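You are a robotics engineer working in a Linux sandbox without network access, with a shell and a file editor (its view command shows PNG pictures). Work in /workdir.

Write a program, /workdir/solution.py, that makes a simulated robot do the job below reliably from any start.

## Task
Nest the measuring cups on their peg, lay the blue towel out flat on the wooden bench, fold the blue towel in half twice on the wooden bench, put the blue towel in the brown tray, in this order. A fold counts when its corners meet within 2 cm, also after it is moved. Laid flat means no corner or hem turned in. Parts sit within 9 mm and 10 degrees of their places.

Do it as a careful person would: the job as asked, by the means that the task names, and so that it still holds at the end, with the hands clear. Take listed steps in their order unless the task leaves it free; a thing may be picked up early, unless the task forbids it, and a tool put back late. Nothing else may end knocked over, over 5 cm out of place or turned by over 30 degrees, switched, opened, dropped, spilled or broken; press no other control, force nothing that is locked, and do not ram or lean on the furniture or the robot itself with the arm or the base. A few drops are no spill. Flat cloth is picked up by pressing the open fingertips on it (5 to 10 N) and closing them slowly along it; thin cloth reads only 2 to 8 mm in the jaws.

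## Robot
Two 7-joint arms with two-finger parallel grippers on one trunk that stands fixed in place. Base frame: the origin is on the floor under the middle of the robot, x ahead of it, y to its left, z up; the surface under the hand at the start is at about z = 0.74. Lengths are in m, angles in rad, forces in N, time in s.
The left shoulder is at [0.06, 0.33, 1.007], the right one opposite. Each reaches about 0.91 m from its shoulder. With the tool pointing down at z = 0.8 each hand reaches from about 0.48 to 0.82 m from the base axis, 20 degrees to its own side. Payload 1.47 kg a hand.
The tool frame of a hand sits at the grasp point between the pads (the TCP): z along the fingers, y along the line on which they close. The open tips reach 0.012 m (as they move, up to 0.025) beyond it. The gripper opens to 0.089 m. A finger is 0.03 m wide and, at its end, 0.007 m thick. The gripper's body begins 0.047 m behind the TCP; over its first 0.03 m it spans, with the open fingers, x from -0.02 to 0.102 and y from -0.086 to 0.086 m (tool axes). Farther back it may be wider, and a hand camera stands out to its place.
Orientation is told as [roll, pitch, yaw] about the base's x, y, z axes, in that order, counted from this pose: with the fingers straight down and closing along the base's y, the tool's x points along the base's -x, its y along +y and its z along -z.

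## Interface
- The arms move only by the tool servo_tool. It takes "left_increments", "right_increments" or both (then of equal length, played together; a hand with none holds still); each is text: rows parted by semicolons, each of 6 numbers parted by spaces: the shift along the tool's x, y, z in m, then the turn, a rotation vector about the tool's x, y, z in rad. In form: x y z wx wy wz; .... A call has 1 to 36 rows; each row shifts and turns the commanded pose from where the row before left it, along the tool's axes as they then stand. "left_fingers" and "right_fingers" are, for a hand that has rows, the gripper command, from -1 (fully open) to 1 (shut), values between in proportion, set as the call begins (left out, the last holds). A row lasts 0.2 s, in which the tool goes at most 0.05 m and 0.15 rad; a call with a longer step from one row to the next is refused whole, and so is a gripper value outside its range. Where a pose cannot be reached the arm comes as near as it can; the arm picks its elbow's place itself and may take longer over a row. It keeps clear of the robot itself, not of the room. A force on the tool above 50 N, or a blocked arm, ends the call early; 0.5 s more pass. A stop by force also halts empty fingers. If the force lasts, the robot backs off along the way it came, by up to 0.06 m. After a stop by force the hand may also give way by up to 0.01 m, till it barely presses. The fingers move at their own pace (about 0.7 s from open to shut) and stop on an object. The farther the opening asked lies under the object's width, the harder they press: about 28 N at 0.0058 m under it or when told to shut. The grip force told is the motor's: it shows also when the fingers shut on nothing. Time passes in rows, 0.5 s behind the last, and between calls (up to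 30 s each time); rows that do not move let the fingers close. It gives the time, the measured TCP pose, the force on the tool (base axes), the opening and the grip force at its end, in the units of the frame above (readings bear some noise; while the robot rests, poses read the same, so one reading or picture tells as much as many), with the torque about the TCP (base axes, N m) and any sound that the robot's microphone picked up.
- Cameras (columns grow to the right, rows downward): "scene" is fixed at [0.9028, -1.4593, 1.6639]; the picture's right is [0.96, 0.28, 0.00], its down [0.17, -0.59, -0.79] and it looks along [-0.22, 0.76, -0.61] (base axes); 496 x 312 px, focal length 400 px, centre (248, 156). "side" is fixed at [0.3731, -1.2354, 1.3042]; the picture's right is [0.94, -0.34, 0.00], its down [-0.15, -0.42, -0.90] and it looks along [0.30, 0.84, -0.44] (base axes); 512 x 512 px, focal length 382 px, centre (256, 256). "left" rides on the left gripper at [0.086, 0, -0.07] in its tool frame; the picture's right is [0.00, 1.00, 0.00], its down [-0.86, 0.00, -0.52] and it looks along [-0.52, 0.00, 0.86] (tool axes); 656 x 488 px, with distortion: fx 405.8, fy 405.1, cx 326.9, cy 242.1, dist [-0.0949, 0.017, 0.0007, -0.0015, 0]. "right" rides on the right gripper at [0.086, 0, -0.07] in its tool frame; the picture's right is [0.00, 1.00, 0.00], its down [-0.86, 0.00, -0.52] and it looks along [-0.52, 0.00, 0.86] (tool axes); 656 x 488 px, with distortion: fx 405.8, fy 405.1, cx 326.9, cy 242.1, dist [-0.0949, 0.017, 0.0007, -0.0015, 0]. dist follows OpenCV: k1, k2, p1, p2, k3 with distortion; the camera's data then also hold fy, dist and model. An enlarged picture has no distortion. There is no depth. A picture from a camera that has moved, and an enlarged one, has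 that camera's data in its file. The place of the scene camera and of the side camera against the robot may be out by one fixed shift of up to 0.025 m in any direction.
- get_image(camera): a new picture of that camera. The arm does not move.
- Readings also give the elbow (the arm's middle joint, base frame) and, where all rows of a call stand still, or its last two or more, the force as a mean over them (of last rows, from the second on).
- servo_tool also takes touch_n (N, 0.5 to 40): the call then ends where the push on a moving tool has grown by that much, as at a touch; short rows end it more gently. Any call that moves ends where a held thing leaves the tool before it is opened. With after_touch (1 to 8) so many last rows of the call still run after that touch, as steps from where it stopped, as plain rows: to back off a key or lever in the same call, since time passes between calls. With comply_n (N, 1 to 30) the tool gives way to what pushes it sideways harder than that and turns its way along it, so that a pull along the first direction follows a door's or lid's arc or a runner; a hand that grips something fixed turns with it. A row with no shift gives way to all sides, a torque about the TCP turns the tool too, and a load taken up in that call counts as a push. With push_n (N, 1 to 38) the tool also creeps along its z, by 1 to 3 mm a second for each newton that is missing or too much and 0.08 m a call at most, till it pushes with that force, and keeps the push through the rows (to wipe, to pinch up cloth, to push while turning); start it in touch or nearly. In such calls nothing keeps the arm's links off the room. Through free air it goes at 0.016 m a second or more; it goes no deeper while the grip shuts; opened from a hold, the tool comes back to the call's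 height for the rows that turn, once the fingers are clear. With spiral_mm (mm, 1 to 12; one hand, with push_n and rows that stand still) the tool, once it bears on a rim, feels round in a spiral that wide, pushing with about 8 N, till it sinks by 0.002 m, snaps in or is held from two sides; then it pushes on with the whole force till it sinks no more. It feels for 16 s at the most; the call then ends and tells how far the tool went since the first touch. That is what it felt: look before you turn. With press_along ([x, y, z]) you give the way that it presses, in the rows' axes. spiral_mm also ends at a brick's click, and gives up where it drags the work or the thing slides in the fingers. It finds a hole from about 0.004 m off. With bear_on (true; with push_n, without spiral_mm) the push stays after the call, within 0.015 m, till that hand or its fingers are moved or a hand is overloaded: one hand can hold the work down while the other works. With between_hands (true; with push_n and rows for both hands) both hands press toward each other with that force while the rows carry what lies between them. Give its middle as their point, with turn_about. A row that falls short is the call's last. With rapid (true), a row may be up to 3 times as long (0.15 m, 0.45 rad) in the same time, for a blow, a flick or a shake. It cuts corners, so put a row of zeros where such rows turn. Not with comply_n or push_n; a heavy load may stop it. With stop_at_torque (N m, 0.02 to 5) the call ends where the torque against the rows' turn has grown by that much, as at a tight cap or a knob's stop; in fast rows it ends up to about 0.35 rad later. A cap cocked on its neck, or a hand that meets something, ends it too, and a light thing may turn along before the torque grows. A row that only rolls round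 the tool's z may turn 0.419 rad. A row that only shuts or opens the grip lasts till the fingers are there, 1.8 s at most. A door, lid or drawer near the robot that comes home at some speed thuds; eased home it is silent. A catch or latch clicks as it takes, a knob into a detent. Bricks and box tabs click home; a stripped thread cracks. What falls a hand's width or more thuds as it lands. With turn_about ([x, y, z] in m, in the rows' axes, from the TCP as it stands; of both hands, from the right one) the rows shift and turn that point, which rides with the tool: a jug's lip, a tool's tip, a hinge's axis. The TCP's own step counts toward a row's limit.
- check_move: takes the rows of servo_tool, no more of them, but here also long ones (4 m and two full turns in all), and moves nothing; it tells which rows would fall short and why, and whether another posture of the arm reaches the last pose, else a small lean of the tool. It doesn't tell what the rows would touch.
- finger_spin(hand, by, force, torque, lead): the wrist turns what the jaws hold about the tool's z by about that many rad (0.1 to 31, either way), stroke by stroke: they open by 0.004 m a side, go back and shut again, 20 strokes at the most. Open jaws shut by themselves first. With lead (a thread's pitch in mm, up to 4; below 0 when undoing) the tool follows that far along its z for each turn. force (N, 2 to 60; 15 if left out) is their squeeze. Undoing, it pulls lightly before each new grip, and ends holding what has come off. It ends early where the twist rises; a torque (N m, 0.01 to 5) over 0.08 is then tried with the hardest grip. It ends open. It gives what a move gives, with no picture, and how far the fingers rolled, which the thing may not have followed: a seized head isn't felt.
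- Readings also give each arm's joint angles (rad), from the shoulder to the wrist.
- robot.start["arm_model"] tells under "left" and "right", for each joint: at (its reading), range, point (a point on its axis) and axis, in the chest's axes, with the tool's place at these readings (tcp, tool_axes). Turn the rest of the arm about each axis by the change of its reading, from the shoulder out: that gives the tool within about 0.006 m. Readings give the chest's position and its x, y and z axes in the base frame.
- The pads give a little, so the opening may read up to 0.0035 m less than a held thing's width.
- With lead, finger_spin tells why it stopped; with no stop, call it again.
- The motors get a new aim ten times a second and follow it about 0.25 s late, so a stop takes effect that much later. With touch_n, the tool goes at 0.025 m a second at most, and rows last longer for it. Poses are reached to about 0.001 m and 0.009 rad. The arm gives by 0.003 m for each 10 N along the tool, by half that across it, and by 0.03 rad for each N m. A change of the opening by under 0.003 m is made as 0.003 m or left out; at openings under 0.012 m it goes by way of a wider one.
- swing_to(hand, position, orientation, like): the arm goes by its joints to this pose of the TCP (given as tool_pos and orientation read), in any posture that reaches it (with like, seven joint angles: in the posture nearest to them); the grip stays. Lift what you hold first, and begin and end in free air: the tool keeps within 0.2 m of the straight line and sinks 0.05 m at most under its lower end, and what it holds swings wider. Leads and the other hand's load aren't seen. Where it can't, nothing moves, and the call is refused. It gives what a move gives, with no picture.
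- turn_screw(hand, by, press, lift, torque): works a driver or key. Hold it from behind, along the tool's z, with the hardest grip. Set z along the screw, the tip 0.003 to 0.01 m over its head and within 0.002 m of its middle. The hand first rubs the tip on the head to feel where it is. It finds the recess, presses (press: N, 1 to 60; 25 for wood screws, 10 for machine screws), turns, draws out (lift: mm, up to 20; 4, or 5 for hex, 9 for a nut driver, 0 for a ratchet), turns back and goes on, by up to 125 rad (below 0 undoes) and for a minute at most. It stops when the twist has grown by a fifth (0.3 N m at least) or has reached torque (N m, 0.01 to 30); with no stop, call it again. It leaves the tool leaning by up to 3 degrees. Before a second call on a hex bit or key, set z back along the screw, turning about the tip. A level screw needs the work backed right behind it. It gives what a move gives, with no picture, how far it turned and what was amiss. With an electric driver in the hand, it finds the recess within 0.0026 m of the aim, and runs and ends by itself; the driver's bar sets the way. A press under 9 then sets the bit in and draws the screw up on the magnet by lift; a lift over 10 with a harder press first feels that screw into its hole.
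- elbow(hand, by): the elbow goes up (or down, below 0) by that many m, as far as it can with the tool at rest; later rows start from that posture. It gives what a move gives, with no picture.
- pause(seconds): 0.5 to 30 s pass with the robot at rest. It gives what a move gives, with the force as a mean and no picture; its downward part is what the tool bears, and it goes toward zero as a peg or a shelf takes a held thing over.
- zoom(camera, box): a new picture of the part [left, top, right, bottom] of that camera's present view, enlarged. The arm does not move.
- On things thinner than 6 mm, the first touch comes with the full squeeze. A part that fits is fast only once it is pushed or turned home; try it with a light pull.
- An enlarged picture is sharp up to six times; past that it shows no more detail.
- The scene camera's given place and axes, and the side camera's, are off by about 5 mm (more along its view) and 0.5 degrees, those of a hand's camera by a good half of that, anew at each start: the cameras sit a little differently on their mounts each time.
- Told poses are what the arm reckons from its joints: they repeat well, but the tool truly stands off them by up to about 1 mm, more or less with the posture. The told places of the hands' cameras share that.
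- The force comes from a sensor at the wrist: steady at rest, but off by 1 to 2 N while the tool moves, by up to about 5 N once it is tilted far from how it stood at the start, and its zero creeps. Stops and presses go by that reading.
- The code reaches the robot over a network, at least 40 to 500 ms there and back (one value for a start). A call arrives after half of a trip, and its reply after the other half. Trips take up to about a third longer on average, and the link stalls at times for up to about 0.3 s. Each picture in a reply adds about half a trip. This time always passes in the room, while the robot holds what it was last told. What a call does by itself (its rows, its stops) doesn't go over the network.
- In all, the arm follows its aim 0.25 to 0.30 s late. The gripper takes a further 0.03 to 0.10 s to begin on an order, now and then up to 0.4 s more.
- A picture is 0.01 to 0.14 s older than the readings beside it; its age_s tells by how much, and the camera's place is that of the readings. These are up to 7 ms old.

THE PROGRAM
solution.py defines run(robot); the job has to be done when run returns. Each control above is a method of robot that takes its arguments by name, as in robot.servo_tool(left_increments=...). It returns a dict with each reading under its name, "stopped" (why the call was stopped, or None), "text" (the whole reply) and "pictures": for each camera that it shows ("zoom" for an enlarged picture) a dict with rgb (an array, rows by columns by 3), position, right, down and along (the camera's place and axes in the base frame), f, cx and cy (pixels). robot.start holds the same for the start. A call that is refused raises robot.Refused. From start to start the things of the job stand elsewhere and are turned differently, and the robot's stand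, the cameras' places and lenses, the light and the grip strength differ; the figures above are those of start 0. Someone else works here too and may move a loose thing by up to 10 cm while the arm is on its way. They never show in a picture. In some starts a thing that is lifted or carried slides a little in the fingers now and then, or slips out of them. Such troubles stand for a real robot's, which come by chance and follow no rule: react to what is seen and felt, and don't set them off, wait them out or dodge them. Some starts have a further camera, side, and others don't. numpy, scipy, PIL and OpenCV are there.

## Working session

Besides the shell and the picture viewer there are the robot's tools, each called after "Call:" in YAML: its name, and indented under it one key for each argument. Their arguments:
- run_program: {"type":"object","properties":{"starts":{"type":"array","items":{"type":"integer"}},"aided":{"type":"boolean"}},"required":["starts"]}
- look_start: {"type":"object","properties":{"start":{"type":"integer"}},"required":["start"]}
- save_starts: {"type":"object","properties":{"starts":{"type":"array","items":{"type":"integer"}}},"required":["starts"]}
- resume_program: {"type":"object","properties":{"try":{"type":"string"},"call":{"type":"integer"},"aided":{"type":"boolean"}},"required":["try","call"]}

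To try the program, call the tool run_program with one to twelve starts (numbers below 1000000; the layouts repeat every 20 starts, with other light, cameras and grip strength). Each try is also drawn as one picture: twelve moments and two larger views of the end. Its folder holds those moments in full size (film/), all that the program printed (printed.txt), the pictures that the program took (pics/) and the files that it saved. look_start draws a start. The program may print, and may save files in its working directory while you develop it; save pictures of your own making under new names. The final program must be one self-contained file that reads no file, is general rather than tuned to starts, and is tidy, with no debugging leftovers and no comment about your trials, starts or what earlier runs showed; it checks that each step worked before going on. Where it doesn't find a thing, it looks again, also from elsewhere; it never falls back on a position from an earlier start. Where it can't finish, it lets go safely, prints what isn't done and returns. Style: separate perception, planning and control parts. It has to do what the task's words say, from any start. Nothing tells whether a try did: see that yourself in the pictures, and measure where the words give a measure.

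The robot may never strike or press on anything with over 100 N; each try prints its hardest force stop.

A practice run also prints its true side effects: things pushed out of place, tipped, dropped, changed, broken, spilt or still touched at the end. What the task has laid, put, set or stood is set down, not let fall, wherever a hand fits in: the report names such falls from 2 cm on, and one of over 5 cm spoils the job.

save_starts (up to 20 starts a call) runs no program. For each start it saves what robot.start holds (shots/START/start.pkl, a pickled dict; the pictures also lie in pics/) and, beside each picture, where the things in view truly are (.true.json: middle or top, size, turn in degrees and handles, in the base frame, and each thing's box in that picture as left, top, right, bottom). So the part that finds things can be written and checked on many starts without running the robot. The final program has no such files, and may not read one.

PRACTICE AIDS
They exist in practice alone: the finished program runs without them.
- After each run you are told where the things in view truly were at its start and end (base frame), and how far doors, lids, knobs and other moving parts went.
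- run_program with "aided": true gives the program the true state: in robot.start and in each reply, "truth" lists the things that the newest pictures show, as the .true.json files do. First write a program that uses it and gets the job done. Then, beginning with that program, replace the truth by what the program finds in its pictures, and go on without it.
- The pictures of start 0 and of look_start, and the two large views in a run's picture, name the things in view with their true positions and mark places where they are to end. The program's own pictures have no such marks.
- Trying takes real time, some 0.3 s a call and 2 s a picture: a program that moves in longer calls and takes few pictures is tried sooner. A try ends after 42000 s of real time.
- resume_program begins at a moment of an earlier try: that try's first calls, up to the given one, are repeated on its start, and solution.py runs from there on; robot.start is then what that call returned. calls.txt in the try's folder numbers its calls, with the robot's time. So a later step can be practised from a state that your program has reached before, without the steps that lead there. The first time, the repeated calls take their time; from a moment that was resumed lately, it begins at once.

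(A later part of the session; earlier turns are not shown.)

```bash
cd /workdir && cat src/35_bench.py src/37_towel.py src/40_plan.py src/44_plan_towel.py
```

```text
# ----------------------------------------------------------------------------
# Perception: the bench from above
# ----------------------------------------------------------------------------
BOARD_SIZE, TRAY_SIZE, TRAY_HEIGHT, TRAY_FLOOR = (0.36, 0.23), (0.29, 0.225), 0.035, 0.006


class Grid:
    """A level map of the bench: rows run along x and columns along y."""

    def __init__(self, step, low=(0.1, -0.8), high=(1.1, 0.75)):
        self.step, self.low = step, np.array(low)
        self.xy = np.dstack(np.meshgrid(*(np.arange(a, b, step) for a, b in zip(low, high)), indexing="ij"))

    def cells(self, xy):
        """Plane points as (column, row)."""
        return ((np.asarray(xy)[..., :2] - self.low) / self.step)[..., ::-1]

    def points(self, cells):
        return np.asarray(cells, float)[..., ::-1] * self.step + self.low

    def likeness(self, views, z, *colours):
        """For each group of colours, the mean likeness of the cells at this height; then how many views show them."""
        points = np.dstack([self.xy, np.full(self.xy.shape[:2], z)])
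        sums, count = np.zeros((len(colours),) + points.shape[:2], np.float32), np.zeros(points.shape[:2], np.float32)
        for view in views:
            pixels = view.project(points)
            shown = view.shows(pixels) & ((points - view.pose.place) @ view.pose.axes[:, 2] > 0.05)
            sums += [sample(view.likeness(*names), pixels) * shown for names in colours]
            count += shown
        return (*(sums / np.maximum(count, 1)), count)


class Rectangle:
    """A rectangle in the plane: its middle, the heading of its first side, and the lengths of both."""

    def __init__(self, middle, angle, size):
        self.middle, self.angle, self.size = np.array(middle[:2], float), float(angle), np.array(size, float)
        self.axes = np.array([direction(angle), normal(direction(angle))])

    def local(self, points):
        return (np.asarray(points)[..., :2] - self.middle) @ self.axes.T

    def at(self, local):
        return self.middle + np.asarray(local) @ self.axes

    def corners(self):
        return self.at(np.array([[1, 1], [-1, 1], [-1, -1], [1, -1]]) * self.size / 2)

    def gap(self, points):
        """How far each point lies outside; below zero inside."""
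        beyond = np.abs(self.local(points)) - self.size / 2
        return np.linalg.norm(np.maximum(beyond, 0), axis=-1) + np.minimum(beyond.max(-1), 0)


def best_rectangle(grid, worth, size, angles):
    """The rectangle of this size that holds the most worth, and its mean worth."""
    best, side = (None, -np.inf), int(np.hypot(*worth.shape))
    for angle in angles:
        frame = Rectangle(grid.xy.mean((0, 1)), angle, size)
        to_cells = np.c_[frame.axes.T[::-1], grid.cells(frame.at(np.full(2, -side / 2 * grid.step)))]
        turned = cv2.warpAffine(worth, to_cells, (side, side), flags=cv2.INTER_LINEAR | cv2.WARP_INVERSE_MAP)
        _, mean, _, cell = cv2.minMaxLoc(cv2.blur(turned, tuple(int(length / grid.step / 2) * 2 + 1 for length in size)))
        if mean > best[1]:
            best = Rectangle(frame.at((np.array(cell) - side / 2) * grid.step), angle, size), mean
    return best


def find_rectangle(views, colour, z, size):
    """A flat thing of known colour and size on the bench, or None."""
    grid = Grid(0.005)
    own, wood, count = grid.likeness(views, z, (colour,), ("wood",))
    rows = np.flatnonzero((wood > 0.6).sum(1) > 40)
    on_bench = (grid.xy[..., 0] >= grid.xy[rows[0], 0, 0]) if len(rows) else True
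    worth = (np.where(on_bench, own - 0.3 - 0.7 * wood, -1) * (count > 0)).astype(np.float32)
    coarse, _ = best_rectangle(grid, worth, size, np.arange(-np.pi / 2, np.pi / 2, 0.1))
    found, mean = best_rectangle(grid, worth, size, coarse.angle + np.arange(-0.08, 0.09, 0.02))
    return found if mean > 0.08 else None


def find_bench_edge(views):
    """How far ahead of the robot the bench begins."""
    grid = Grid(0.003, (0.12, -0.4), (0.42, 0.3))
    wood, count = grid.likeness(views, BENCH_Z, ("wood",))
    share = (wood > 0.6).sum(1) / np.maximum((count > 0).sum(1), 1)
    step = [share[row:row + 6].min() - share[row - 6:row].mean() for row in range(6, len(share) - 6)]
    return float(grid.xy[6 + np.argmax(step), 0, 0])


# ----------------------------------------------------------------------------
# Perception: the towel
# ----------------------------------------------------------------------------
TOWEL_LENGTH, TOWEL_WIDTH, CLOTH_Z = 0.45, 0.336, BENCH_Z + 0.002
BLUE, PALE, BARE = range(3)
# The stripes run along the short edges; these are the bands next to each of the two hems.
HEM_BANDS = {"blue": [(0.0, 0.018, BLUE), (0.018, 0.062, PALE)],
             "white": [(0.0, 0.021, PALE), (0.021, 0.0435, BLUE), (0.0435, 0.064, PALE)]}
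CLEAN = 0.83


class Corner:
    """A corner of the towel, with the ways along its long edge and along its hem, and how well it shows."""

    def __init__(self, place, inward, along, hem=None, score=0.0):
        self.place, self.inward, self.along, self.hem, self.score = place, inward, along, hem, score

    def at(self, inward, along):
        return self.place + inward * self.inward + along * self.along


@lru_cache(maxsize=None)
def corner_patches(hem):
    """The patches of one colour in and around a corner, as (points, colour)."""
    def patch(inward, along):
        return np.dstack(np.meshgrid(np.linspace(*inward, 5), np.linspace(*along, 5))).reshape(-1, 2)

    patches = [(patch((near + 0.003, far - 0.003), across), colour) for near, far, colour in HEM_BANDS[hem]
               for across in ((0.003, 0.02), (0.024, 0.045))]
    patches += [(patch((-0.012, -0.003), across), BARE) for across in ((-0.008, 0.02), (0.024, 0.045))]
    patches += [(patch(along, (-0.012, -0.003)), BARE) for along in ((0.0, 0.025), (0.03, 0.055))]
    return np.array([points for points, _ in patches]), np.array([colour for _, colour in patches])


class TowelMap:
    """The towel seen from above: the colours of the bench's cells and the towel's outline among them."""

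    def __init__(self, views, scene, low=(0.16, -0.7), high=(1.0, 0.45)):
        self.grid, self.views = Grid(0.002, low, high), views
        blue, pale, wood, count = self.grid.likeness(views, CLOTH_Z, ("blue",), ("white", "grey"), ("wood", "yellow"))
        self.colours, self.seen = np.dstack([blue, pale, wood]), count > 0
        cloth = (blue + pale > 0.5) & scene.may_be_cloth(self.grid.xy)
        cloth = cv2.morphologyEx(cloth.astype(np.uint8), cv2.MORPH_OPEN, np.ones((3, 3), np.uint8))
        _, labels = cv2.connectedComponents(cloth)
        stripes = np.bincount(labels.ravel(), ((blue > 0.6) & (cloth > 0)).ravel())
        self.found = stripes.max() * self.grid.step ** 2 > 0.0008
        self.mask = np.zeros_like(cloth)
        if self.found:
            contour = max(cv2.findContours((labels == stripes.argmax()).astype(np.uint8), cv2.RETR_EXTERNAL,
                                           cv2.CHAIN_APPROX_NONE)[0], key=len)
            cv2.fillPoly(self.mask, [contour], 1)
            self.outline = self.grid.points(contour[:, 0])
            self.points = self.grid.xy[self.mask > 0]
            self.middle, self.area = self.points.mean(0), len(self.points) * self.grid.step ** 2

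    def colours_at(self, points):
        cells = self.grid.cells(points)
        return sample(self.colours, cells.reshape(len(cells), -1, 2)).reshape(cells.shape[:-1] + (3,))

    def tips(self, radius=0.025):
        """The points at which the outline juts out, each with the way into the cloth."""
        near = [self.points[np.linalg.norm(self.points - point, axis=1) < radius] for point in self.outline[::2]]
        shares = np.array([len(points) for points in near]) * self.grid.step ** 2 / (np.pi * radius ** 2)
        tips = []
        for k in np.argsort(shares):
            point = self.outline[2 * k]
            if shares[k] < 0.44 and all(np.linalg.norm(point - other) > radius for other, _ in tips):
                tips.append((point, unit(near[k].mean(0) - point)))
        return tips

    def match_corner(self, guess, hem, reach, twist):
        """The corner with this hem that shows best within reach and twist of a guess."""
        patches, colours = corner_patches(hem)
        shifts = np.dstack(np.meshgrid(*[np.linspace(-reach, reach, 7)] * 2)).reshape(-1, 2)
        frames = np.array([[guess.inward, guess.along] @ turn(-angle * UP)[:2, :2] for angle in np.linspace(-twist, twist, 9)])
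        points = guess.place + shifts[:, None, None, None] + (patches @ frames[:, None])
        shown = self.colours_at(points.reshape((-1,) + points.shape[2:])).mean(2)[:, np.arange(len(colours)), colours]
        best = (shown.mean(1) + 0.3 * shown.min(1)).argmax()
        return Corner(guess.place + shifts[best // len(frames)], *frames[best % len(frames)], hem, float(shown[best].min()))

    def corners(self):
        """For each tip of the outline the corner that it is most like, the best first."""
        corners = []
        for point, way in self.tips():
            edges = unit(way + normal(way)), unit(way - normal(way))
            guess = max((self.match_corner(Corner(point, *edges[::order]), hem, 0.009, 0.4)
                         for order in (1, -1) for hem in HEM_BANDS), key=lambda corner: corner.score)
            corner = self.match_corner(guess, guess.hem, 0.003, 0.08)
            corners.append(corner if corner.score > 0.3 else Corner(point, *edges))
            corners[-1].tip, corners[-1].way = point, way
        return sorted(corners, key=lambda corner: -corner.score)

    def hidden(self):
        """The points of the outline beyond which the views show nothing."""
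        beside = cv2.dilate((~self.seen).astype(np.uint8), np.ones((9, 9), np.uint8))
        return self.grid.xy[(beside > 0) & (self.mask > 0)]

    def frame(self):
        """The least rectangle around the towel, its first side the one that runs more along x."""
        middle, size, angle = cv2.minAreaRect(self.outline.astype(np.float32))
        turns = int(np.round(angle / 90))
        return Rectangle(middle, np.radians(angle - 90 * turns), np.roll(size, turns) + self.grid.step)


def is_flat(towel):
    """Whether the whole towel lies open, with every corner out."""
    if not towel.found:
        return False
    frame = towel.frame()
    gaps = np.linalg.norm(frame.corners()[:, None] - towel.outline, axis=-1).min(1)
    log('  FLAT? area %.3f' % (towel.area / (TOWEL_LENGTH * TOWEL_WIDTH)), 'frame', frame.middle, round(frame.angle, 2), frame.size, 'gaps', gaps)  # DBG
    return (towel.area > 0.95 * TOWEL_LENGTH * TOWEL_WIDTH and gaps.max() < 0.018 and frame.size[0] > frame.size[1]
            and sum(corner.score > 0.7 for corner in towel.best) >= 3)


def hem_pairs(corners):
    """The pairs of clean corners that may be the two ends of one hem."""
    clean = [corner for corner in corners if corner.score > CLEAN]
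    for k, first in enumerate(clean):
        for second in clean[k + 1:]:
            apart = np.linalg.norm(first.place - second.place)
            if first.hem == second.hem and apart < TOWEL_WIDTH + 0.015 and (apart > 0.22 or second.score > 0.95):
                yield first, second


def neighbours(corners, hem, held):
    """The clean corners that may share their hem with the corner held at this point."""
    for corner in corners:
        toward = held - at_height(corner.place, CLOTH_Z)
        if (corner.score > CLEAN and corner.hem == hem and 0.15 < np.linalg.norm(toward) < TOWEL_WIDTH + 0.005
                and corner.along @ unit(toward[:2]) > 0.6):
            yield corner


# ----------------------------------------------------------------------------
# Planning: reach
# ----------------------------------------------------------------------------
class Kinematics:
    """Forward and inverse kinematics of one arm, from the model that the robot tells."""

    def __init__(self, start, hand):
        model = start["arm_model"][hand]
        chest = np.array(start["chest position"])
        self.side = SIDE[hand]
        self.zero = np.array(model["at"])
        self.limits = np.array(model["range"])
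        self.points = np.array(model["point"]) + chest
        self.axes = np.array([unit(a) for a in model["axis"]])
        self.tool = Pose(np.array(model["tcp"]) + chest, np.array(model["tool_axes"]).T)
        self.shoulder = self.points[0]

    def forward(self, joints):
        """The tool's pose, and each joint's place and axis."""
        rot, shift, points, axes = np.eye(3), np.zeros(3), [], []
        for point, axis, angle in zip(self.points, self.axes, joints - self.zero):
            points.append(rot @ point + shift)
            axes.append(rot @ axis)
            step = turn(axis * angle)
            shift = shift + rot @ (point - step @ point)
            rot = rot @ step
        return Pose(shift, rot) * self.tool, np.array(points), np.array(axes)

    def balls(self, joints):
        """The middles of a chain of balls that stands for the arm, from the shoulder to the flange."""
        tool, points, _ = self.forward(joints)
        chain = [points[0], points[2], points[3], points[4], points[6] - 0.09 * tool.axes[:, 2], points[6]]
        return np.concatenate([np.linspace(a, b, int(np.linalg.norm(b - a) / 0.05) + 2)[1:]
                               for a, b in zip(chain[:-1], chain[1:])])

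    def solve(self, pose, seed):
        joints = np.array(seed, float)
        for _ in range(30):
            tool, points, joint_axes = self.forward(joints)
            error = pose.offset_from(tool) * [1, 1, 1, 0.3, 0.3, 0.3]
            if np.linalg.norm(error) < 5e-4:
                return joints
            jacobian = np.r_[np.cross(joint_axes, tool.place - points).T, 0.3 * joint_axes.T]
            step = jacobian.T @ np.linalg.solve(jacobian @ jacobian.T + 1e-4 * np.eye(6), error)
            joints = joints + step * min(1.0, 0.4 / np.abs(step).max())
            joints[:6] = np.clip(joints[:6], self.limits[:6, 0] + 0.05, self.limits[:6, 1] - 0.05)
        return None

    def azimuth(self, place):
        return heading(place[:2] - self.shoulder[:2])

    def posture(self, pose):
        """Joint angles with the elbow up and the last joint unwound, or None out of reach."""
        seed = np.array([-self.side * self.azimuth(pose.apply([0, 0, -0.25])), 0.2, 0.0, 1.8, 0.0, 1.2, 0.0])
        seed[6] = -self.side * heading(self.forward(seed)[0].axes.T @ pose.axes[:, 0])
        joints = self.solve(pose, seed)
        if joints is not None:
            joints[6] = wrap(joints[6])
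        return joints

    def strain(self, pose):
        """How awkward a pose is: under 1 is well in reach, infinite is out of it."""
        joints = self.posture(pose)
        if joints is None:
            return np.inf
        return max(abs(joints[6]) / 2.75, (1.5 - joints[3]) / 0.85, (joints[3] - 1.5) / 1.54)

    def is_twisted(self, joints):
        """Whether the arm has wound itself far from its natural posture."""
        return abs(joints[2]) > 1.2 and abs(joints[1]) > 0.25 or abs(joints[0]) > 2.2

    def route(self, joints, start, goal):
        """Poses along the straight way to a goal, turning the way that keeps the wrist off its stop."""
        def along(share):
            return Pose(start.place + share * (goal.place - start.place),
                        turn(share * swing) @ start.axes @ turn([0, 0, share * roll]))

        cross = np.cross(start.axes[:, 2], goal.axes[:, 2])
        swing = unit(cross) * np.arctan2(np.linalg.norm(cross), start.axes[:, 2] @ goal.axes[:, 2])
        roll = heading((turn(swing) @ start.axes).T @ goal.axes[:, 0])
        wrist = joints[6]
        for natural in filter(lambda found: found is not None, (self.posture(along(share)) for share in np.linspace(0, 1, 5))):
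            wrist += wrap(natural[6] - wrist)
        roll -= self.side * (wrap(wrist) - wrist)
        return [along(share) for share in np.linspace(0, 1, 7)[1:]]


def viewpoint(axes, target, distance):
    """The pose with these axes from which the hand's camera sees a target clear above the fingers."""
    return Pose(target - distance * axes @ CAMERA.axes @ unit([0, -0.17, 1]) - axes @ CAMERA.place, axes)


def plan_view(model, target, distance, around=0.0, lean=0.0):
    """A viewpoint with the camera turned so far around from the far side, leaning outward as reach demands."""
    azimuth = model.azimuth(target)
    for tried in np.arange(lean, 1.25, 0.1):
        pose = viewpoint(tool_axes(azimuth + np.pi + around, tried * direction(azimuth)), target, distance)
        if model.strain(pose) < 0.95:
            return pose
    return viewpoint(tool_axes(azimuth + np.pi, 0.4 * direction(azimuth)), target, distance)


def rest_pose(hand):
    return Pose([0.36, 0.40 * SIDE[hand], 1.08], tool_axes(np.pi))


def clearance(models, poses):
    """The gap between the two arms with their hands at these poses."""
    def balls(hand):
        joints = models[hand].posture(poses[hand])
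        arm = models[hand].balls(joints) if joints is not None else np.zeros((0, 3))
        return np.r_[np.c_[arm, np.full(len(arm), 0.05)], np.c_[poses[hand].apply(HAND_BALLS[:, :3]), HAND_BALLS[:, 3]]]

    left, right = balls("left")[:, None], balls("right")[None]
    return (np.linalg.norm((left - right)[..., :3], axis=-1) - left[..., 3] - right[..., 3]).min()


def plan_turns(models, joints, now, goals):
    """Steps that take the hands to their goals clear of each other: together, in turn, or by way of their rest."""
    def least_gap(steps):
        poses, gaps = dict(now), [0.04]
        for step in steps:
            for stage in zip(*(models[hand].route(joints[hand], poses[hand], goal) for hand, goal in step.items())):
                poses.update(zip(step, stage))
                gaps.append(clearance(models, poses))
        return min(gaps)

    in_turn = [{hand: goal} for hand, goal in goals.items()]
    best = (-np.inf, None)
    for steps in ([goals], in_turn, in_turn[::-1], [{hand: rest_pose(hand) for hand in goals}, goals]):
        gap = least_gap(steps)
        if gap > best[0] + 0.005:
            best = gap, steps
        if gap > 0.03:
            break
    return best[1]


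# ----------------------------------------------------------------------------
# Planning: the towel
# ----------------------------------------------------------------------------
PINCH_DEPTH = 0.04  # so much cloth is gathered into the jaws
PINCH_INSET = 0.018  # from the corner to the middle of the fingers, along the edge that is pinched
OUTSIDE = 0.01  # the outer finger comes down so far beside that edge
SHUT_TIPS = np.array([0.0, 0.0, tip_reach(0.0)])


class Scene:
    """What stands around the towel, and the free lane between the tray and the cups."""

    def __init__(self, edge, tray, board, cups):
        self.edge, self.tray, self.board, self.cups = edge, tray, board, cups
        self.parts = [part for cup in cups for part in cup.parts()]
        self.right = tray.corners()[:, 1].max()
        self.left = min([board.corners()[:, 1].min()] + [part[:, 1].min() for part in self.parts])
        self.lane = (self.left + self.right) / 2
        self.near = max(edge + 0.035, 0.3)

    def may_be_cloth(self, xy):
        return (xy[..., 0] > self.edge) & (self.board.gap(xy) > 0.004)

    def room(self, points):
        """The least gap between these points and the tray's rim, the board and the cups."""
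        rim = np.maximum(np.abs(self.tray.gap(points) + 0.005) - 0.008, points[:, 2] - BENCH_Z - TRAY_HEIGHT)
        board = np.maximum(self.board.gap(points), points[:, 2] - BENCH_Z - BOARD_THICK)
        return min(gaps.min() for gaps in [rim, board] + [cup_gap(cup, points) - 0.01 for cup in self.cups])


def overhead(model, target, distance):
    """A viewpoint over a point of the bench from which the picture runs along the lane."""
    across = np.array([0.0, -model.side])
    for lean in np.arange(0.0, 0.9, 0.1):
        axes = tool_axes(heading(-across), 0.37 * across + lean * direction(model.azimuth(target)))
        pose = viewpoint(axes, at_height(target, BENCH_Z), distance * (1 - 0.15 * lean))
        if model.strain(pose) < 0.95:
            break
    return pose


def holding_pose(model, xy, height, camera):
    """The pose with the shut fingertips so high over a point and the camera to that side, leaning as reach demands."""
    outward = direction(model.azimuth(xy))
    near = np.linalg.norm(xy - model.shoulder[:2]) < 0.3 and height < 0.2
    best = (np.inf, None)
    for lean in np.arange(0.0, -0.55, -0.05) if near else np.arange(0.0, 1.5, 0.05):
        axes = tool_axes(heading(-np.asarray(camera)), lean * outward)
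        pose = Pose(at_height(xy, BENCH_Z + height) - axes @ SHUT_TIPS, axes)
        strain = model.strain(pose)
        if strain < best[0] or best[0] == np.inf:
            best = strain, pose
        if strain < 0.96:
            break
    return best[1]


class Pinch:
    """A hand's grip on an edge of the cloth next to a corner; side is 1 if that edge leaves it under the camera, or -1."""

    def __init__(self, hand, corner, side, depth, lean=np.zeros(2)):
        self.hand, self.corner, self.side, self.depth, self.lean = hand, corner, side, depth, lean
        self.opening = depth + OUTSIDE
        axes = tool_axes(heading(-side * corner.along), lean)
        tips = at_height(corner.at((depth - OUTSIDE) / 2, PINCH_INSET), BENCH_Z + 0.015 * np.linalg.norm(lean))
        self.pose = Pose(tips - tip_reach(self.opening) * axes[:, 2], axes)

    def moved_to(self, corner):
        return Pinch(self.hand, corner, self.side, self.depth, self.lean)

    def carried(self, model, xy, height, edge):
        """The hand's pose when it holds the cloth there, with the edge leaving this way."""
        return holding_pose(model, np.asarray(xy), height, self.side * np.asarray(edge))


def pinches(model, hand, scene, corner, depth=PINCH_DEPTH):
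    """The ways in which a hand can pinch a corner, each with its drawback."""
    outward = corner.along * np.sign(corner.along @ direction(model.azimuth(corner.place)))
    for side in (1, -1):
        for lean in (0.0, 0.15, -0.15, 0.3, -0.3):
            pinch = Pinch(hand, corner, side, depth, lean * outward)
            strain = model.strain(pinch.pose)
            if strain < 0.97:
                tips = pinch.pose.apply([[0, 0.03, 0], [0, -0.03, 0]])
                if scene.room(pinch.pose.apply(hand_points(pinch.opening))) > 0.003 and tips[:, 0].min() > scene.edge - 0.005:
                    yield pinch, max(strain, 0.6) + 2 * abs(lean) + 0.2 * (side > 0)
                break


def blind_corner(point, way):
    """A stand-in for a corner, by which a tip of the cloth is pinched squarely."""
    return Corner(point - PINCH_INSET * normal(way), way, normal(way))


def turns_freely(model, pinch):
    """Whether the wrist can follow the pinched edge as that is swung to run across the lane."""
    across = pinch.carried(model, pinch.corner.place, 0.0, [0.0, -model.side])
    joints = [model.posture(pose) for pose in (pinch.pose, across)]
    return all(found is not None for found in joints) and abs(joints[0][6] - joints[1][6]) < 2.2


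def plan_pinch(models, hands, scene, corner, others=None, hem=False):
    """The best pinch on a corner by one of these hands, clear of the others' poses; or None."""
    options = [option for hand in hands for option in pinches(models[hand], hand, scene, corner)]
    for pinch, _ in sorted(options, key=lambda option: option[1]):
        if hem and not turns_freely(models[pinch.hand], pinch):
            continue
        if not others or all(clearance(models, {**others, pinch.hand: pinch.pose.moved(lift * UP)}) > 0.015 for lift in (0, 0.11)):
            return pinch
    return None


def plan_pair(models, scene, corners):
    """Pinches for both hands on the two corners of a hem, or None."""
    for left, right in sorted((corners, corners[::-1]), key=lambda pair: pair[1].place[1] - pair[0].place[1]):
        first = left.place[1] > right.place[1] - 0.08 and plan_pinch(models, ["left"], scene, left, hem=True)
        second = first and plan_pinch(models, ["right"], scene, right, {"left": first.pose}, hem=True)
        if second:
            return first, second
    return None


def plan_trail(scene, hand):
    """Points and heights along which one hand draws the hanging towel out on the bench."""
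    start, end = np.array([[0.33, -0.07 * SIDE[hand]], [0.70, 0.16 * SIDE[hand]]]) + [0.0, scene.lane - 0.04]
    return [(start + share * (end - start), height) for share, height in ((0, 0.58), (0.08, 0.53), (0.4, 0.44), (1, 0.22))]


def plan_laying(start, end, drop, height):
    """Places along the lane and heights by which hanging cloth is laid down; it first touches at a flat slant."""
    return [(start, drop + 0.06)] + [(start + along * (end - start), height + (1 - down) * (drop - height))
                                     for along, down in ((0.06, 0.0), (0.3, 0.2), (0.7, 0.66), (1.0, 1.0))]


def pinchable(corner):
    return corner if corner.score > CLEAN else blind_corner(corner.tip, corner.way)


def frame_corner(frame, end, side, across=False):
    """A corner of a rectangle, to be pinched on its end, or (across) on its side."""
    edges = -end * frame.axes[0], -side * frame.axes[1]
    return Corner(frame.at(frame.size / 2 * [end, side]), *(edges[::-1] if across else edges))


def plan_fold_arc(length, short, height):
    """Distances from the goal edge and heights by which an edge comes down on it without dragging the lower layer."""
    free = length / 2 - short
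    return [(length / 2 - free * share * np.cos(angle), max(free * share * np.sin(angle), height))
            for angle, share in ((2.4, 0.92), (1.57, 0.8), (0.9, 0.86), (0.5, 0.92), (0.2, 0.97), (0.0, 1.0))]
```

```bash
cd /workdir && cat src/50_control.py src/70_toweljob.py src/90_run.py
```

```text
# ----------------------------------------------------------------------------
# Control: arms and cameras
# ----------------------------------------------------------------------------
class Arms:
    """Moves the hands along paths given in the base frame.

    Rows count from the commanded pose, which is not told; aim is its estimate from the rows sent and the poses read.
    """

    ROW_SHIFT, ROW_TURN, ROWS = 0.048, 0.145, 36

    def __init__(self, robot):
        self.robot = robot
        self.state = robot.start
        self.model = {hand: Kinematics(robot.start, hand) for hand in HANDS}
        self.aim = {hand: self.pose(hand) for hand in HANDS}

    def pose(self, hand):
        axes = Rotation.from_euler("xyz", self.state[hand + "_orientation"]).as_matrix() @ FINGERS_DOWN
        return Pose(self.state[hand + "_tool_pos"], axes)

    def place(self, hand):
        return np.array(self.state[hand + "_tool_pos"])

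    def joints(self, hand):
        return np.array(self.state[hand + "_joint angles"])

    def force(self, hand):
        return np.array(self.state[hand + "_contact_force"])

    def opening(self, hand):
        return self.state[hand + "_opening"]

    def is_at(self, hand, pose):
        return self.pose(hand).distance_to(pose) < 0.006 and self.pose(hand).angle_to(pose) < 0.035

    def _servo(self, rows, openings, options):
        arguments = dict(options)
        for hand, hand_rows in rows.items():
            arguments[hand + "_increments"] = "; ".join(" ".join(f"{v:.6f}" for v in row) for row in hand_rows)
            if hand in openings:
                arguments[hand + "_fingers"] = float(np.clip(1 - 2 * openings[hand] / FULL_OPENING, -1, 1))
        self.state = self.robot.servo_tool(**arguments)
        for hand, hand_rows in rows.items():
            for row in hand_rows:
                self.aim[hand] = self.aim[hand] * Pose(row[:3], turn(row[3:]))
            diverted = self.state["stopped"] or "push_n" in options or hand + " hand out of reach" in self.state["text"]
            on_course = not diverted and self.is_at(hand, self.aim[hand])
            self.aim[hand] = self.aim[hand].toward(self.pose(hand), 0.6 if on_course else 1.0)
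        return not self.state["stopped"]

    def follow(self, paths, speed=0.24, openings=None, **options):
        """Runs the hands together through their lists of poses; False if the robot stopped early."""
        poses = {hand: self.aim[hand] for hand in paths}
        rows = {hand: [] for hand in paths}
        row_shift, row_turn = min(0.2 * speed, self.ROW_SHIFT), min(0.03 + speed, self.ROW_TURN)
        for goals in zip(*paths.values()):
            legs = {hand: (goal.place - poses[hand].place, turn_vector(poses[hand].axes.T @ goal.axes))
                    for hand, goal in zip(paths, goals)}
            count = max(max(np.linalg.norm(shift) / row_shift, np.linalg.norm(twist) / row_turn)
                        for shift, twist in legs.values())
            count = max(1, int(np.ceil(count - 1e-6)))
            for (hand, (shift, twist)), goal in zip(legs.items(), goals):
                for k in range(count):
                    axes = poses[hand].axes @ turn(twist * k / count)
                    rows[hand].append(np.r_[axes.T @ shift, twist] / count)
                poses[hand] = goal
        total = len(next(iter(rows.values())))
        return all(self._servo({hand: r[first:first + self.ROWS] for hand, r in rows.items()}, openings or {}, options)
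                   for first in range(0, total, self.ROWS))

    def move(self, hand, pose, opening=None, **options):
        """A straight move of one hand."""
        return self.follow({hand: [pose]}, openings=None if opening is None else {hand: opening}, **options)

    def shift(self, shifts, **options):
        """Shifts each hand by its vector, keeping its axes."""
        return self.follow({hand: [self.aim[hand].moved(by)] for hand, by in shifts.items()}, **options)

    def grip(self, openings, rows=1, **options):
        """Sets the fingers while the hands stand still."""
        return self._servo({hand: [np.zeros(6)] * rows for hand in openings}, openings, options)

    def pause(self, seconds):
        self.state = self.robot.pause(seconds=seconds)

    def travel(self, goals, openings=None, speed=0.24):
        """Takes the hands through free air to their poses; True if all arrive."""
        paths = {hand: self.model[hand].route(self.joints(hand), self.aim[hand], goal) for hand, goal in goals.items()}
        self.follow(paths, speed=speed, openings=openings)
        return all(self.is_at(hand, goal) for hand, goal in goals.items())

    def untwist(self, hand):
        """Lifts an empty hand well clear and lets the arm swing back into its natural posture."""
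        model = self.model[hand]
        azimuth = SIDE[hand] * max(SIDE[hand] * model.azimuth(self.place(hand)), 0.0)
        pose = Pose(at_height(model.shoulder[:2] + 0.45 * direction(azimuth), 1.05), tool_axes(azimuth + np.pi))
        self.shift({hand: max(0.97 - self.place(hand)[2], 0.0) * UP})
        try:
            self.state = self.robot.swing_to(hand=hand, position=pose.place.tolist(), like=model.posture(pose).tolist(),
                                             orientation=[0.0, 0.0, float(wrap(azimuth + np.pi))])
        except self.robot.Refused:
            return
        self.aim[hand] = self.pose(hand)

    def reach(self, goals, openings=None):
        """Takes empty hands through free air to their poses, untwisting an arm where that is needed."""
        for again in (False, True):
            for hand, goal in goals.items():
                if not self.is_at(hand, goal) and (again or self.model[hand].is_twisted(self.joints(hand))):
                    self.untwist(hand)
            steps = plan_turns(self.model, {hand: self.joints(hand) for hand in HANDS}, self.aim, goals)
            if all(self.travel(step, openings) for step in steps):
                return True
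        return False


class Eyes:
    """Takes pictures with the hands' cameras and keeps what is known about each camera."""

    def __init__(self, arms):
        self.arms, self.mounts, self.wood = arms, {}, {}
        self.tool_in_camera = {hand: told_pose(arms.state["pictures"][hand]).inverse() * arms.pose(hand) for hand in HANDS}

    def shoot(self, hand):
        """A raw picture, with the hand's pose and the parts of the robot that may show in it."""
        picture = self.arms.robot.get_image(camera=hand)["pictures"][hand]
        tool, other = told_pose(picture) * self.tool_in_camera[hand], OTHER[hand]
        hiding = [tool.apply(part) for part in finger_parts(self.arms.opening(hand))]
        hiding += [self.arms.pose(other).apply(part) for part in hand_parts(self.arms.opening(other))]
        balls = self.arms.model[other].balls(self.arms.joints(other))
        hiding += [ball + ARM_RADIUS * BALL for ball in balls]
        ahead = [part for part in hiding if ((part - picture["position"]) @ picture["along"]).min() > 0.01]
        return picture, tool, ahead

    def calibrate(self, hand, shots):
        """Finds a camera's mount and colour cast from shots with open fingers; gives their views."""
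        self.mounts[hand] = Mount([shot[0] for shot in shots], [shot[1] for shot in shots])
        self.wood[hand] = np.median([View(picture, hiding=hiding).wood for picture, _, hiding in shots], 0)
        return [self.view(hand, shot) for shot in shots]

    def view(self, hand, shot):
        view = View(shot[0], self.mounts[hand].pose, self.wood[hand], shot[2])
        view.tool = shot[1]
        return view

    def look(self, hand):
        return self.view(hand, self.shoot(hand))


# ----------------------------------------------------------------------------
# Control: handling cloth
# ----------------------------------------------------------------------------
class ClothHands:
    """Looks at the towel, pinches it and carries it; held tells which hand has which pinch."""

    def __init__(self, arms, eyes, scene):
        self.arms, self.eyes, self.scene, self.models = arms, eyes, scene, arms.model
        self.held = {}

    def free(self):
        return [hand for hand in ("right", "left") if hand not in self.held]

    def holders(self):
        return {hand: self.arms.pose(hand) for hand in self.held}

    def tips(self, hand):
        return self.arms.pose(hand).apply(SHUT_TIPS)

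    def span(self):
        return float(np.linalg.norm(self.tips("left") - self.tips("right")))

    def view(self, hand):
        view = self.eyes.look(hand)
        view.hide(self.scene.parts)
        return view

    def lift_clear(self, hands):
        lifts = {hand: 0.9 - self.arms.place(hand)[2] for hand in hands if self.arms.place(hand)[2] < 0.89}
        if lifts:
            self.arms.shift({hand: lift * UP for hand, lift in lifts.items()})

    def look(self, target=None, distance=0.58):
        """A map of the towel, from a hand that is free."""
        free, views = self.free(), []
        target = np.array([self.scene.near + 0.21, self.scene.lane]) if target is None else target
        self.lift_clear(free)
        for _ in range(2):
            goals = {hand: rest_pose(hand) for hand in free}
            goals[free[0]] = overhead(self.models[free[0]], target, distance)
            self.arms.reach(goals, {hand: FULL_OPENING for hand in free})
            views.append(self.view(free[0]))
            towel = TowelMap(views, self.scene)
            if self.held or not towel.found or len(towel.hidden()) < 60:
                break
            target = (towel.hidden().mean(0) + towel.middle) / 2
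        towel.best = towel.corners() if towel.found else []
        record(self, towel)  # DBG
        return towel

    def holds(self):
        return all(self.arms.opening(hand) > 0.0008 for hand in self.held)

    def refind(self, hand, corner, reach=0.015):
        """A corner as this hand's camera now sees it."""
        near = TowelMap([self.view(hand)], self.scene, corner.place - 0.1 - reach, corner.place + 0.1 + reach)
        for reach, twist in ((reach, 0.2), (reach / 3, 0.08), (0.003, 0.04)):
            corner = near.match_corner(corner, corner.hem, reach, twist)
        return corner

    def pinch(self, *pinches):
        """Pinches the cloth with one hand or two; True if every hand has some."""
        pinches = {pinch.hand: pinch for pinch in pinches}
        openings = {hand: pinch.opening for hand, pinch in pinches.items()}
        goals = {hand: pinches[hand].pose.moved(0.11 * UP) if hand in pinches else rest_pose(hand) for hand in self.free()}
        if not self.arms.reach(goals, openings):
            log('  not reached')  # DBG
            return False
        for hand, pinch in pinches.items():
            if pinch.corner.score > CLEAN:
                corner = self.refind(hand, pinch.corner)
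                log('  close', hand, round(corner.score, 2), (corner.place - pinch.corner.place) * 1000, truth_of(self, corner))  # DBG
                if corner.score > 0.6:
                    pinches[hand] = pinch.moved_to(corner)
        self.arms.follow({hand: [pinch.pose.moved(0.05 * UP), pinch.pose.moved(0.006 * UP)] for hand, pinch in pinches.items()}, speed=0.12)
        self.arms.grip(openings, rows=4, push_n=6)
        self.arms.grip({hand: 0.0 for hand in pinches}, rows=4, push_n=6)
        self.held.update(pinches)
        self.arms.shift({hand: 0.02 * UP for hand in pinches}, speed=0.1)
        log('  PINCH', {hand: self.arms.opening(hand) for hand in pinches})  # DBG
        return self.holds()

    def let_go(self, *hands, opening=0.05):
        """Opens these hands, or all that hold, and lifts them."""
        hands = hands or list(self.held)
        if hands:
            self.arms.grip({hand: opening for hand in hands})
            self.lift_clear(hands)
        self.held = {hand: pinch for hand, pinch in self.held.items() if hand not in hands}

    def station(self, xy, height, span=0.0):
        """Poses for the hands that hold the towel, side by side around a point, the pinched edges facing inward."""
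        return {hand: pinch.carried(self.models[hand], np.add(xy, [0.0, SIDE[hand] * span / 2]), height, [0.0, -SIDE[hand]])
                for hand, pinch in self.held.items()}

    def run_through(self, stations, **options):
        """Carries the cloth through these poses; True if the hands still have it."""
        self.arms.follow({hand: [station[hand] for station in stations] for hand in stations[0]}, **options)
        return self.holds()

    def trail(self):
        """Hangs the towel from the hand that holds it and draws it out on the bench."""
        (hand,) = self.held
        way = plan_trail(self.scene, hand)
        self.arms.shift({hand: at_height((way[0][0] - self.arms.place(hand)[:2]) * [0.3, 0.7], 0.2)})
        self.arms.travel(self.station(*way[0]))
        self.arms.pause(1.0)
        return self.holds() and self.run_through([self.station(*point) for point in way[1:]], speed=0.2)

    def stretch(self, xy, height, longest):
        """Hangs the towel between both hands and draws it taut; gives the span."""
        span = np.clip(self.span() - 0.03, 0.22, longest - 0.03)
        goal = self.station(np.add(xy, [0.05, 0.0]), 0.75 * height, span)
        routes = {hand: self.models[hand].route(self.arms.joints(hand), self.arms.aim[hand], goal[hand]) for hand in HANDS}
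        for left, right in zip(routes["left"], routes["right"]):
            apart = (left.place - right.place) * [1, 1, 0]
            widen = max(min(span, 0.25) - np.linalg.norm(apart), 0.0) / 2 * unit(apart)
            left.place, right.place = left.place + widen, right.place - widen
        self.arms.follow(routes)
        self.run_through([self.station(xy, height, span)])
        self.arms.shift({hand: np.array([0.0, SIDE[hand] * (longest - span) / 2, 0.0]) for hand in HANDS}, speed=0.025, touch_n=3)
        log('  SPAN', round(self.span(), 3), 'of', round(longest, 3), self.arms.force('left'), self.arms.force('right'))  # DBG
        self.arms.robot.towel()  # DBG
        return self.span()

    def lay(self, way, y, span):
        return self.holds() and self.run_through([self.station((x, y), height, span) for x, height in way], speed=0.2)


# ----------------------------------------------------------------------------
# Control: laying the towel flat
# ----------------------------------------------------------------------------
class Spreading:
    """Hung by its diagonal and laid down, the towel shows its other corners; by two of one hem it is laid flat."""

    def __init__(self, hands):
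        self.hands, self.scene, self.models = hands, hands.scene, hands.models
        self.trust_pairs = True

    def step(self):
        """One look and one go at the towel; gives its map if it lies flat already."""
        towel = self.hands.look()
        if is_flat(towel):
            return towel
        if not self.by_hem(towel):
            self.by_diagonal(towel)
        self.hands.let_go()
        return None

    def by_hem(self, towel):
        trusted, self.trust_pairs = self.trust_pairs, True
        for corners in hem_pairs(towel.best) if trusted else []:
            pair = plan_pair(self.models, self.scene, corners)
            if pair:
                log('ACTION pair', [(p.hand, p.side, truth_of(self.hands, p.corner)) for p in pair])  # DBG
                self.trust_pairs = self.hands.pinch(*pair) and self.spread()
                return True
        return False

    def by_diagonal(self, towel):
        hands = self.hands
        first = next(filter(None, (plan_pinch(self.models, HANDS, self.scene, pinchable(corner)) for corner in towel.best)), None)
        log('ACTION single', first and (round(first.corner.score, 2), first.hand, first.side, truth_of(hands, first.corner)))  # DBG
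        if not (first and hands.pinch(first) and hands.trail()):
            return
        towel = hands.look(np.array([0.46, self.scene.lane - 0.04]), 0.48)
        if self.by_neighbour(towel):
            return
        holder = hands.tips(first.hand)[:2]
        back = unit(plan_trail(self.scene, first.hand)[0][0] - holder)
        ends = sorted(towel.best, key=lambda corner: -(corner.place - holder) @ back)[:2]
        second = next(filter(None, (plan_pinch(self.models, hands.free(), self.scene, pinchable(corner), hands.holders())
                                    for corner in ends)), None)
        log('ACTION tip', second and (round(second.corner.score, 2), second.hand, second.side, truth_of(hands, second.corner)))  # DBG
        if not (second and hands.pinch(second)):
            return
        y = self.scene.lane - 0.03
        span = hands.stretch((0.34, y), 0.47, 0.53)
        drop = np.interp(span, (0.36, 0.46), (0.42, 0.28))
        if hands.lay(plan_laying(0.3, 0.68, drop, 0.045), y, span - 0.01):
            kept = max(hands.held.values(), key=lambda pinch: pinch.corner.score)
            if kept.corner.score > CLEAN:
                hands.let_go(OTHER[kept.hand])
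                self.by_neighbour(hands.look(np.array([0.46, y]), 0.48))

    def by_neighbour(self, towel):
        """With a corner in one hand, takes the other corner of its hem, if that shows, and spreads the towel."""
        hands = self.hands
        (first,) = hands.held.values()
        for corner in neighbours(towel.best, first.corner.hem, hands.tips(first.hand)):
            second = plan_pinch(self.models, hands.free(), self.scene, corner, hands.holders(), hem=True)
            if second:
                log('ACTION neighbour', (round(corner.score, 2), second.hand, second.side, truth_of(hands, corner)))  # DBG
                if hands.pinch(second):
                    self.spread()
                return True
        return False

    def spread(self):
        """Lays the towel down the lane from the two corners held; False if they were not those of a whole hem."""
        hands, near, full = self.hands, self.scene.near, TOWEL_WIDTH - 2 * PINCH_INSET
        drop = TOWEL_LENGTH - PINCH_DEPTH
        # A corner falls open best when it is laid with the same face up as it was pinched.
        away = any(SIDE[hand] * (pinch.corner.inward @ normal(pinch.corner.along)) < 0 for hand, pinch in hands.held.items())
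        log('  SPREAD away', away, {hand: round(SIDE[hand] * (pinch.corner.inward @ normal(pinch.corner.along))) for hand, pinch in hands.held.items()})  # DBG
        span = hands.stretch((0.36 if away else 0.55, self.scene.lane), drop + 0.07, full + 0.004)
        way = plan_laying(near - 0.03, near + drop + 0.005, drop, 0.012) if away else plan_laying(near + TOWEL_LENGTH + 0.03, near + PINCH_DEPTH, drop, 0.012)
        hands.lay(way, self.scene.lane, min(span - 0.002, full))
        return span > full - 0.02


# ----------------------------------------------------------------------------
# Control: folding the towel and putting it away
# ----------------------------------------------------------------------------
class Folding:
    """Folds the near hem onto the far one, then the left side onto the right, and carries the towel to the tray."""

    def __init__(self, hands):
        self.hands, self.scene, self.models = hands, hands.scene, hands.models

    def over(self, goals, short, height, lean=None):
        """Poses that hold the pinched edges so high and so far short of their goal corners."""
        poses = {}
        for hand, pinch in self.hands.held.items():
            xy = goals[hand].at(short, PINCH_INSET)
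            poses[hand] = pinch.carried(self.models[hand], xy, height, goals[hand].along)
            if lean and hand in lean:
                axes = tool_axes(heading(-pinch.side * goals[hand].along), lean[hand])
                poses[hand] = Pose(at_height(xy, BENCH_Z + height) - axes @ SHUT_TIPS, axes)
        return poses

    def first(self, towel, depth, short, height, opening):
        hands, frame = self.hands, towel.frame()

        def corner(end, hand):
            place = frame_corner(frame, end, SIDE[hand]).place
            return min((corner for corner in towel.best if corner.hem), key=lambda corner: np.linalg.norm(corner.place - place))

        pair = [min(pinches(self.models[hand], hand, self.scene, corner(-1, hand), depth), key=lambda option: option[1],
                    default=(None,))[0] for hand in HANDS]
        log('ACTION fold1', depth, short, height, opening, [p and p.side for p in pair])  # DBG
        if None in pair or not hands.pinch(*pair):
            return False
        span, y = TOWEL_WIDTH - 2 * PINCH_INSET - 0.002, frame.middle[1]
        if not hands.lay([(0.32, 0.06), (0.31, 0.13), (0.31, 0.2), (0.37, 0.17)], y, span):
            return False
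        goals = {hand: Corner(np.array([0.61, y + SIDE[hand] * TOWEL_WIDTH / 2]), np.array([-1.0, 0.0]), np.array([0.0, -SIDE[hand]]))
                 for hand in HANDS}
        hands.run_through([self.over(goals, 0.18, 0.13, {hand: (0.35, 0.0) for hand in HANDS})], speed=0.15)
        for hand in HANDS:
            near = TowelMap([hands.view(hand)], self.scene, goals[hand].place - 0.16, goals[hand].place + 0.16)
            seen = [c for c in near.corners() if c.score > 0.7 and c.inward @ goals[hand].inward > 0.9 and c.along @ goals[hand].along > 0.9] if near.found else []
            log('  goal', hand, [(c.place, round(c.score, 2), truth_of(hands, c)) for c in seen])  # DBG
            if not seen:
                return False
            goals[hand] = seen[0]
        along = unit(goals["right"].place - goals["left"].place)
        goals = {hand: Corner(goal.place, -normal(along), SIDE[hand] * along) for hand, goal in goals.items()}
        hands.run_through([self.over(goals, *point) for point in plan_fold_arc(TOWEL_LENGTH, short, height)[2:]], speed=0.1)
        hands.arms.robot.towel()  # DBG
        hands.let_go(opening=opening)
        return True

    def second(self, towel, depth, short, height, opening, lean):
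        hands, frame = self.hands, towel.frame()
        ends = {"left": -1, "right": 1}
        corners = {hand: frame_corner(frame, end, 1, True) for hand, end in ends.items()}
        goals = {hand: frame_corner(frame, end, -1, True) for hand, end in ends.items()}
        for corner in (*corners.values(), *goals.values()):
            corner.place = corner.at(0.0, 0.004)
        log('ACTION fold2', depth, short, height, opening, lean, frame.middle, frame.angle, frame.size)  # DBG
        if not hands.pinch(*(Pinch(hand, corner, -1, depth) for hand, corner in corners.items())):
            return False
        arc = plan_fold_arc(frame.size[1], short, height)
        hands.run_through([self.over(goals, *point, {"left": (0.0, -lean * min(k / 2, 1))}) for k, point in enumerate(arc)], speed=0.1)
        hands.arms.robot.towel()  # DBG
        hands.let_go(opening=opening)
        return True

    def put_away(self, towel, depth):
        hands, frame, tray = self.hands, towel.frame(), self.scene.tray
        edge = Corner(frame.at([-PINCH_INSET, -frame.size[1] / 2]), frame.axes[1], frame.axes[0])
        log('ACTION put', depth, frame.middle, frame.angle, frame.size)  # DBG
        pinch = Pinch("right", edge, 1, depth)
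        if not hands.pinch(pinch):
            return False
        model, drop = self.models["right"], frame.size[1] - depth
        hands.run_through([{"right": pinch.carried(model, edge.at(inward, PINCH_INSET), height, edge.along)}
                           for inward, height in ((0.04, 0.07), (0.09, 0.16), (0.1, 0.23))], speed=0.1)
        hands.arms.robot.towel()  # DBG
        end = depth - frame.size[1] / 2
        hands.run_through([{"right": pinch.carried(model, tray.at([0.0, across]), height, tray.axes[0])} for across, height in (
            (end + drop + 0.04, 0.23), (end + drop + 0.03, drop + 0.05), (end + 0.7 * drop, 0.75 * drop), (end + 0.02, 0.045), (end, TRAY_FLOOR + 0.012))], speed=0.1)
        hands.arms.robot.towel()  # DBG
        hands.let_go(opening=0.06)
        return True


# ----------------------------------------------------------------------------
# The job
# ----------------------------------------------------------------------------
def survey(arms, eyes):
    """Each hand looks over its half of the bench from three sides, which also calibrates its camera."""
    shots = {hand: [eyes.shoot(hand)] for hand in HANDS}
    for around, lean in ((-1.6, 0.0), (0.0, 0.37), (1.6, 0.0)):
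        arms.travel({hand: plan_view(arms.model[hand], np.array([0.53, 0.32 * SIDE[hand], BENCH_Z + 0.03]), 0.5,
                                     around * SIDE[hand], lean) for hand in HANDS})
        for hand in HANDS:
            shots[hand].append(eyes.shoot(hand))
    return {hand: eyes.calibrate(hand, shots[hand])[1:] for hand in HANDS}
```

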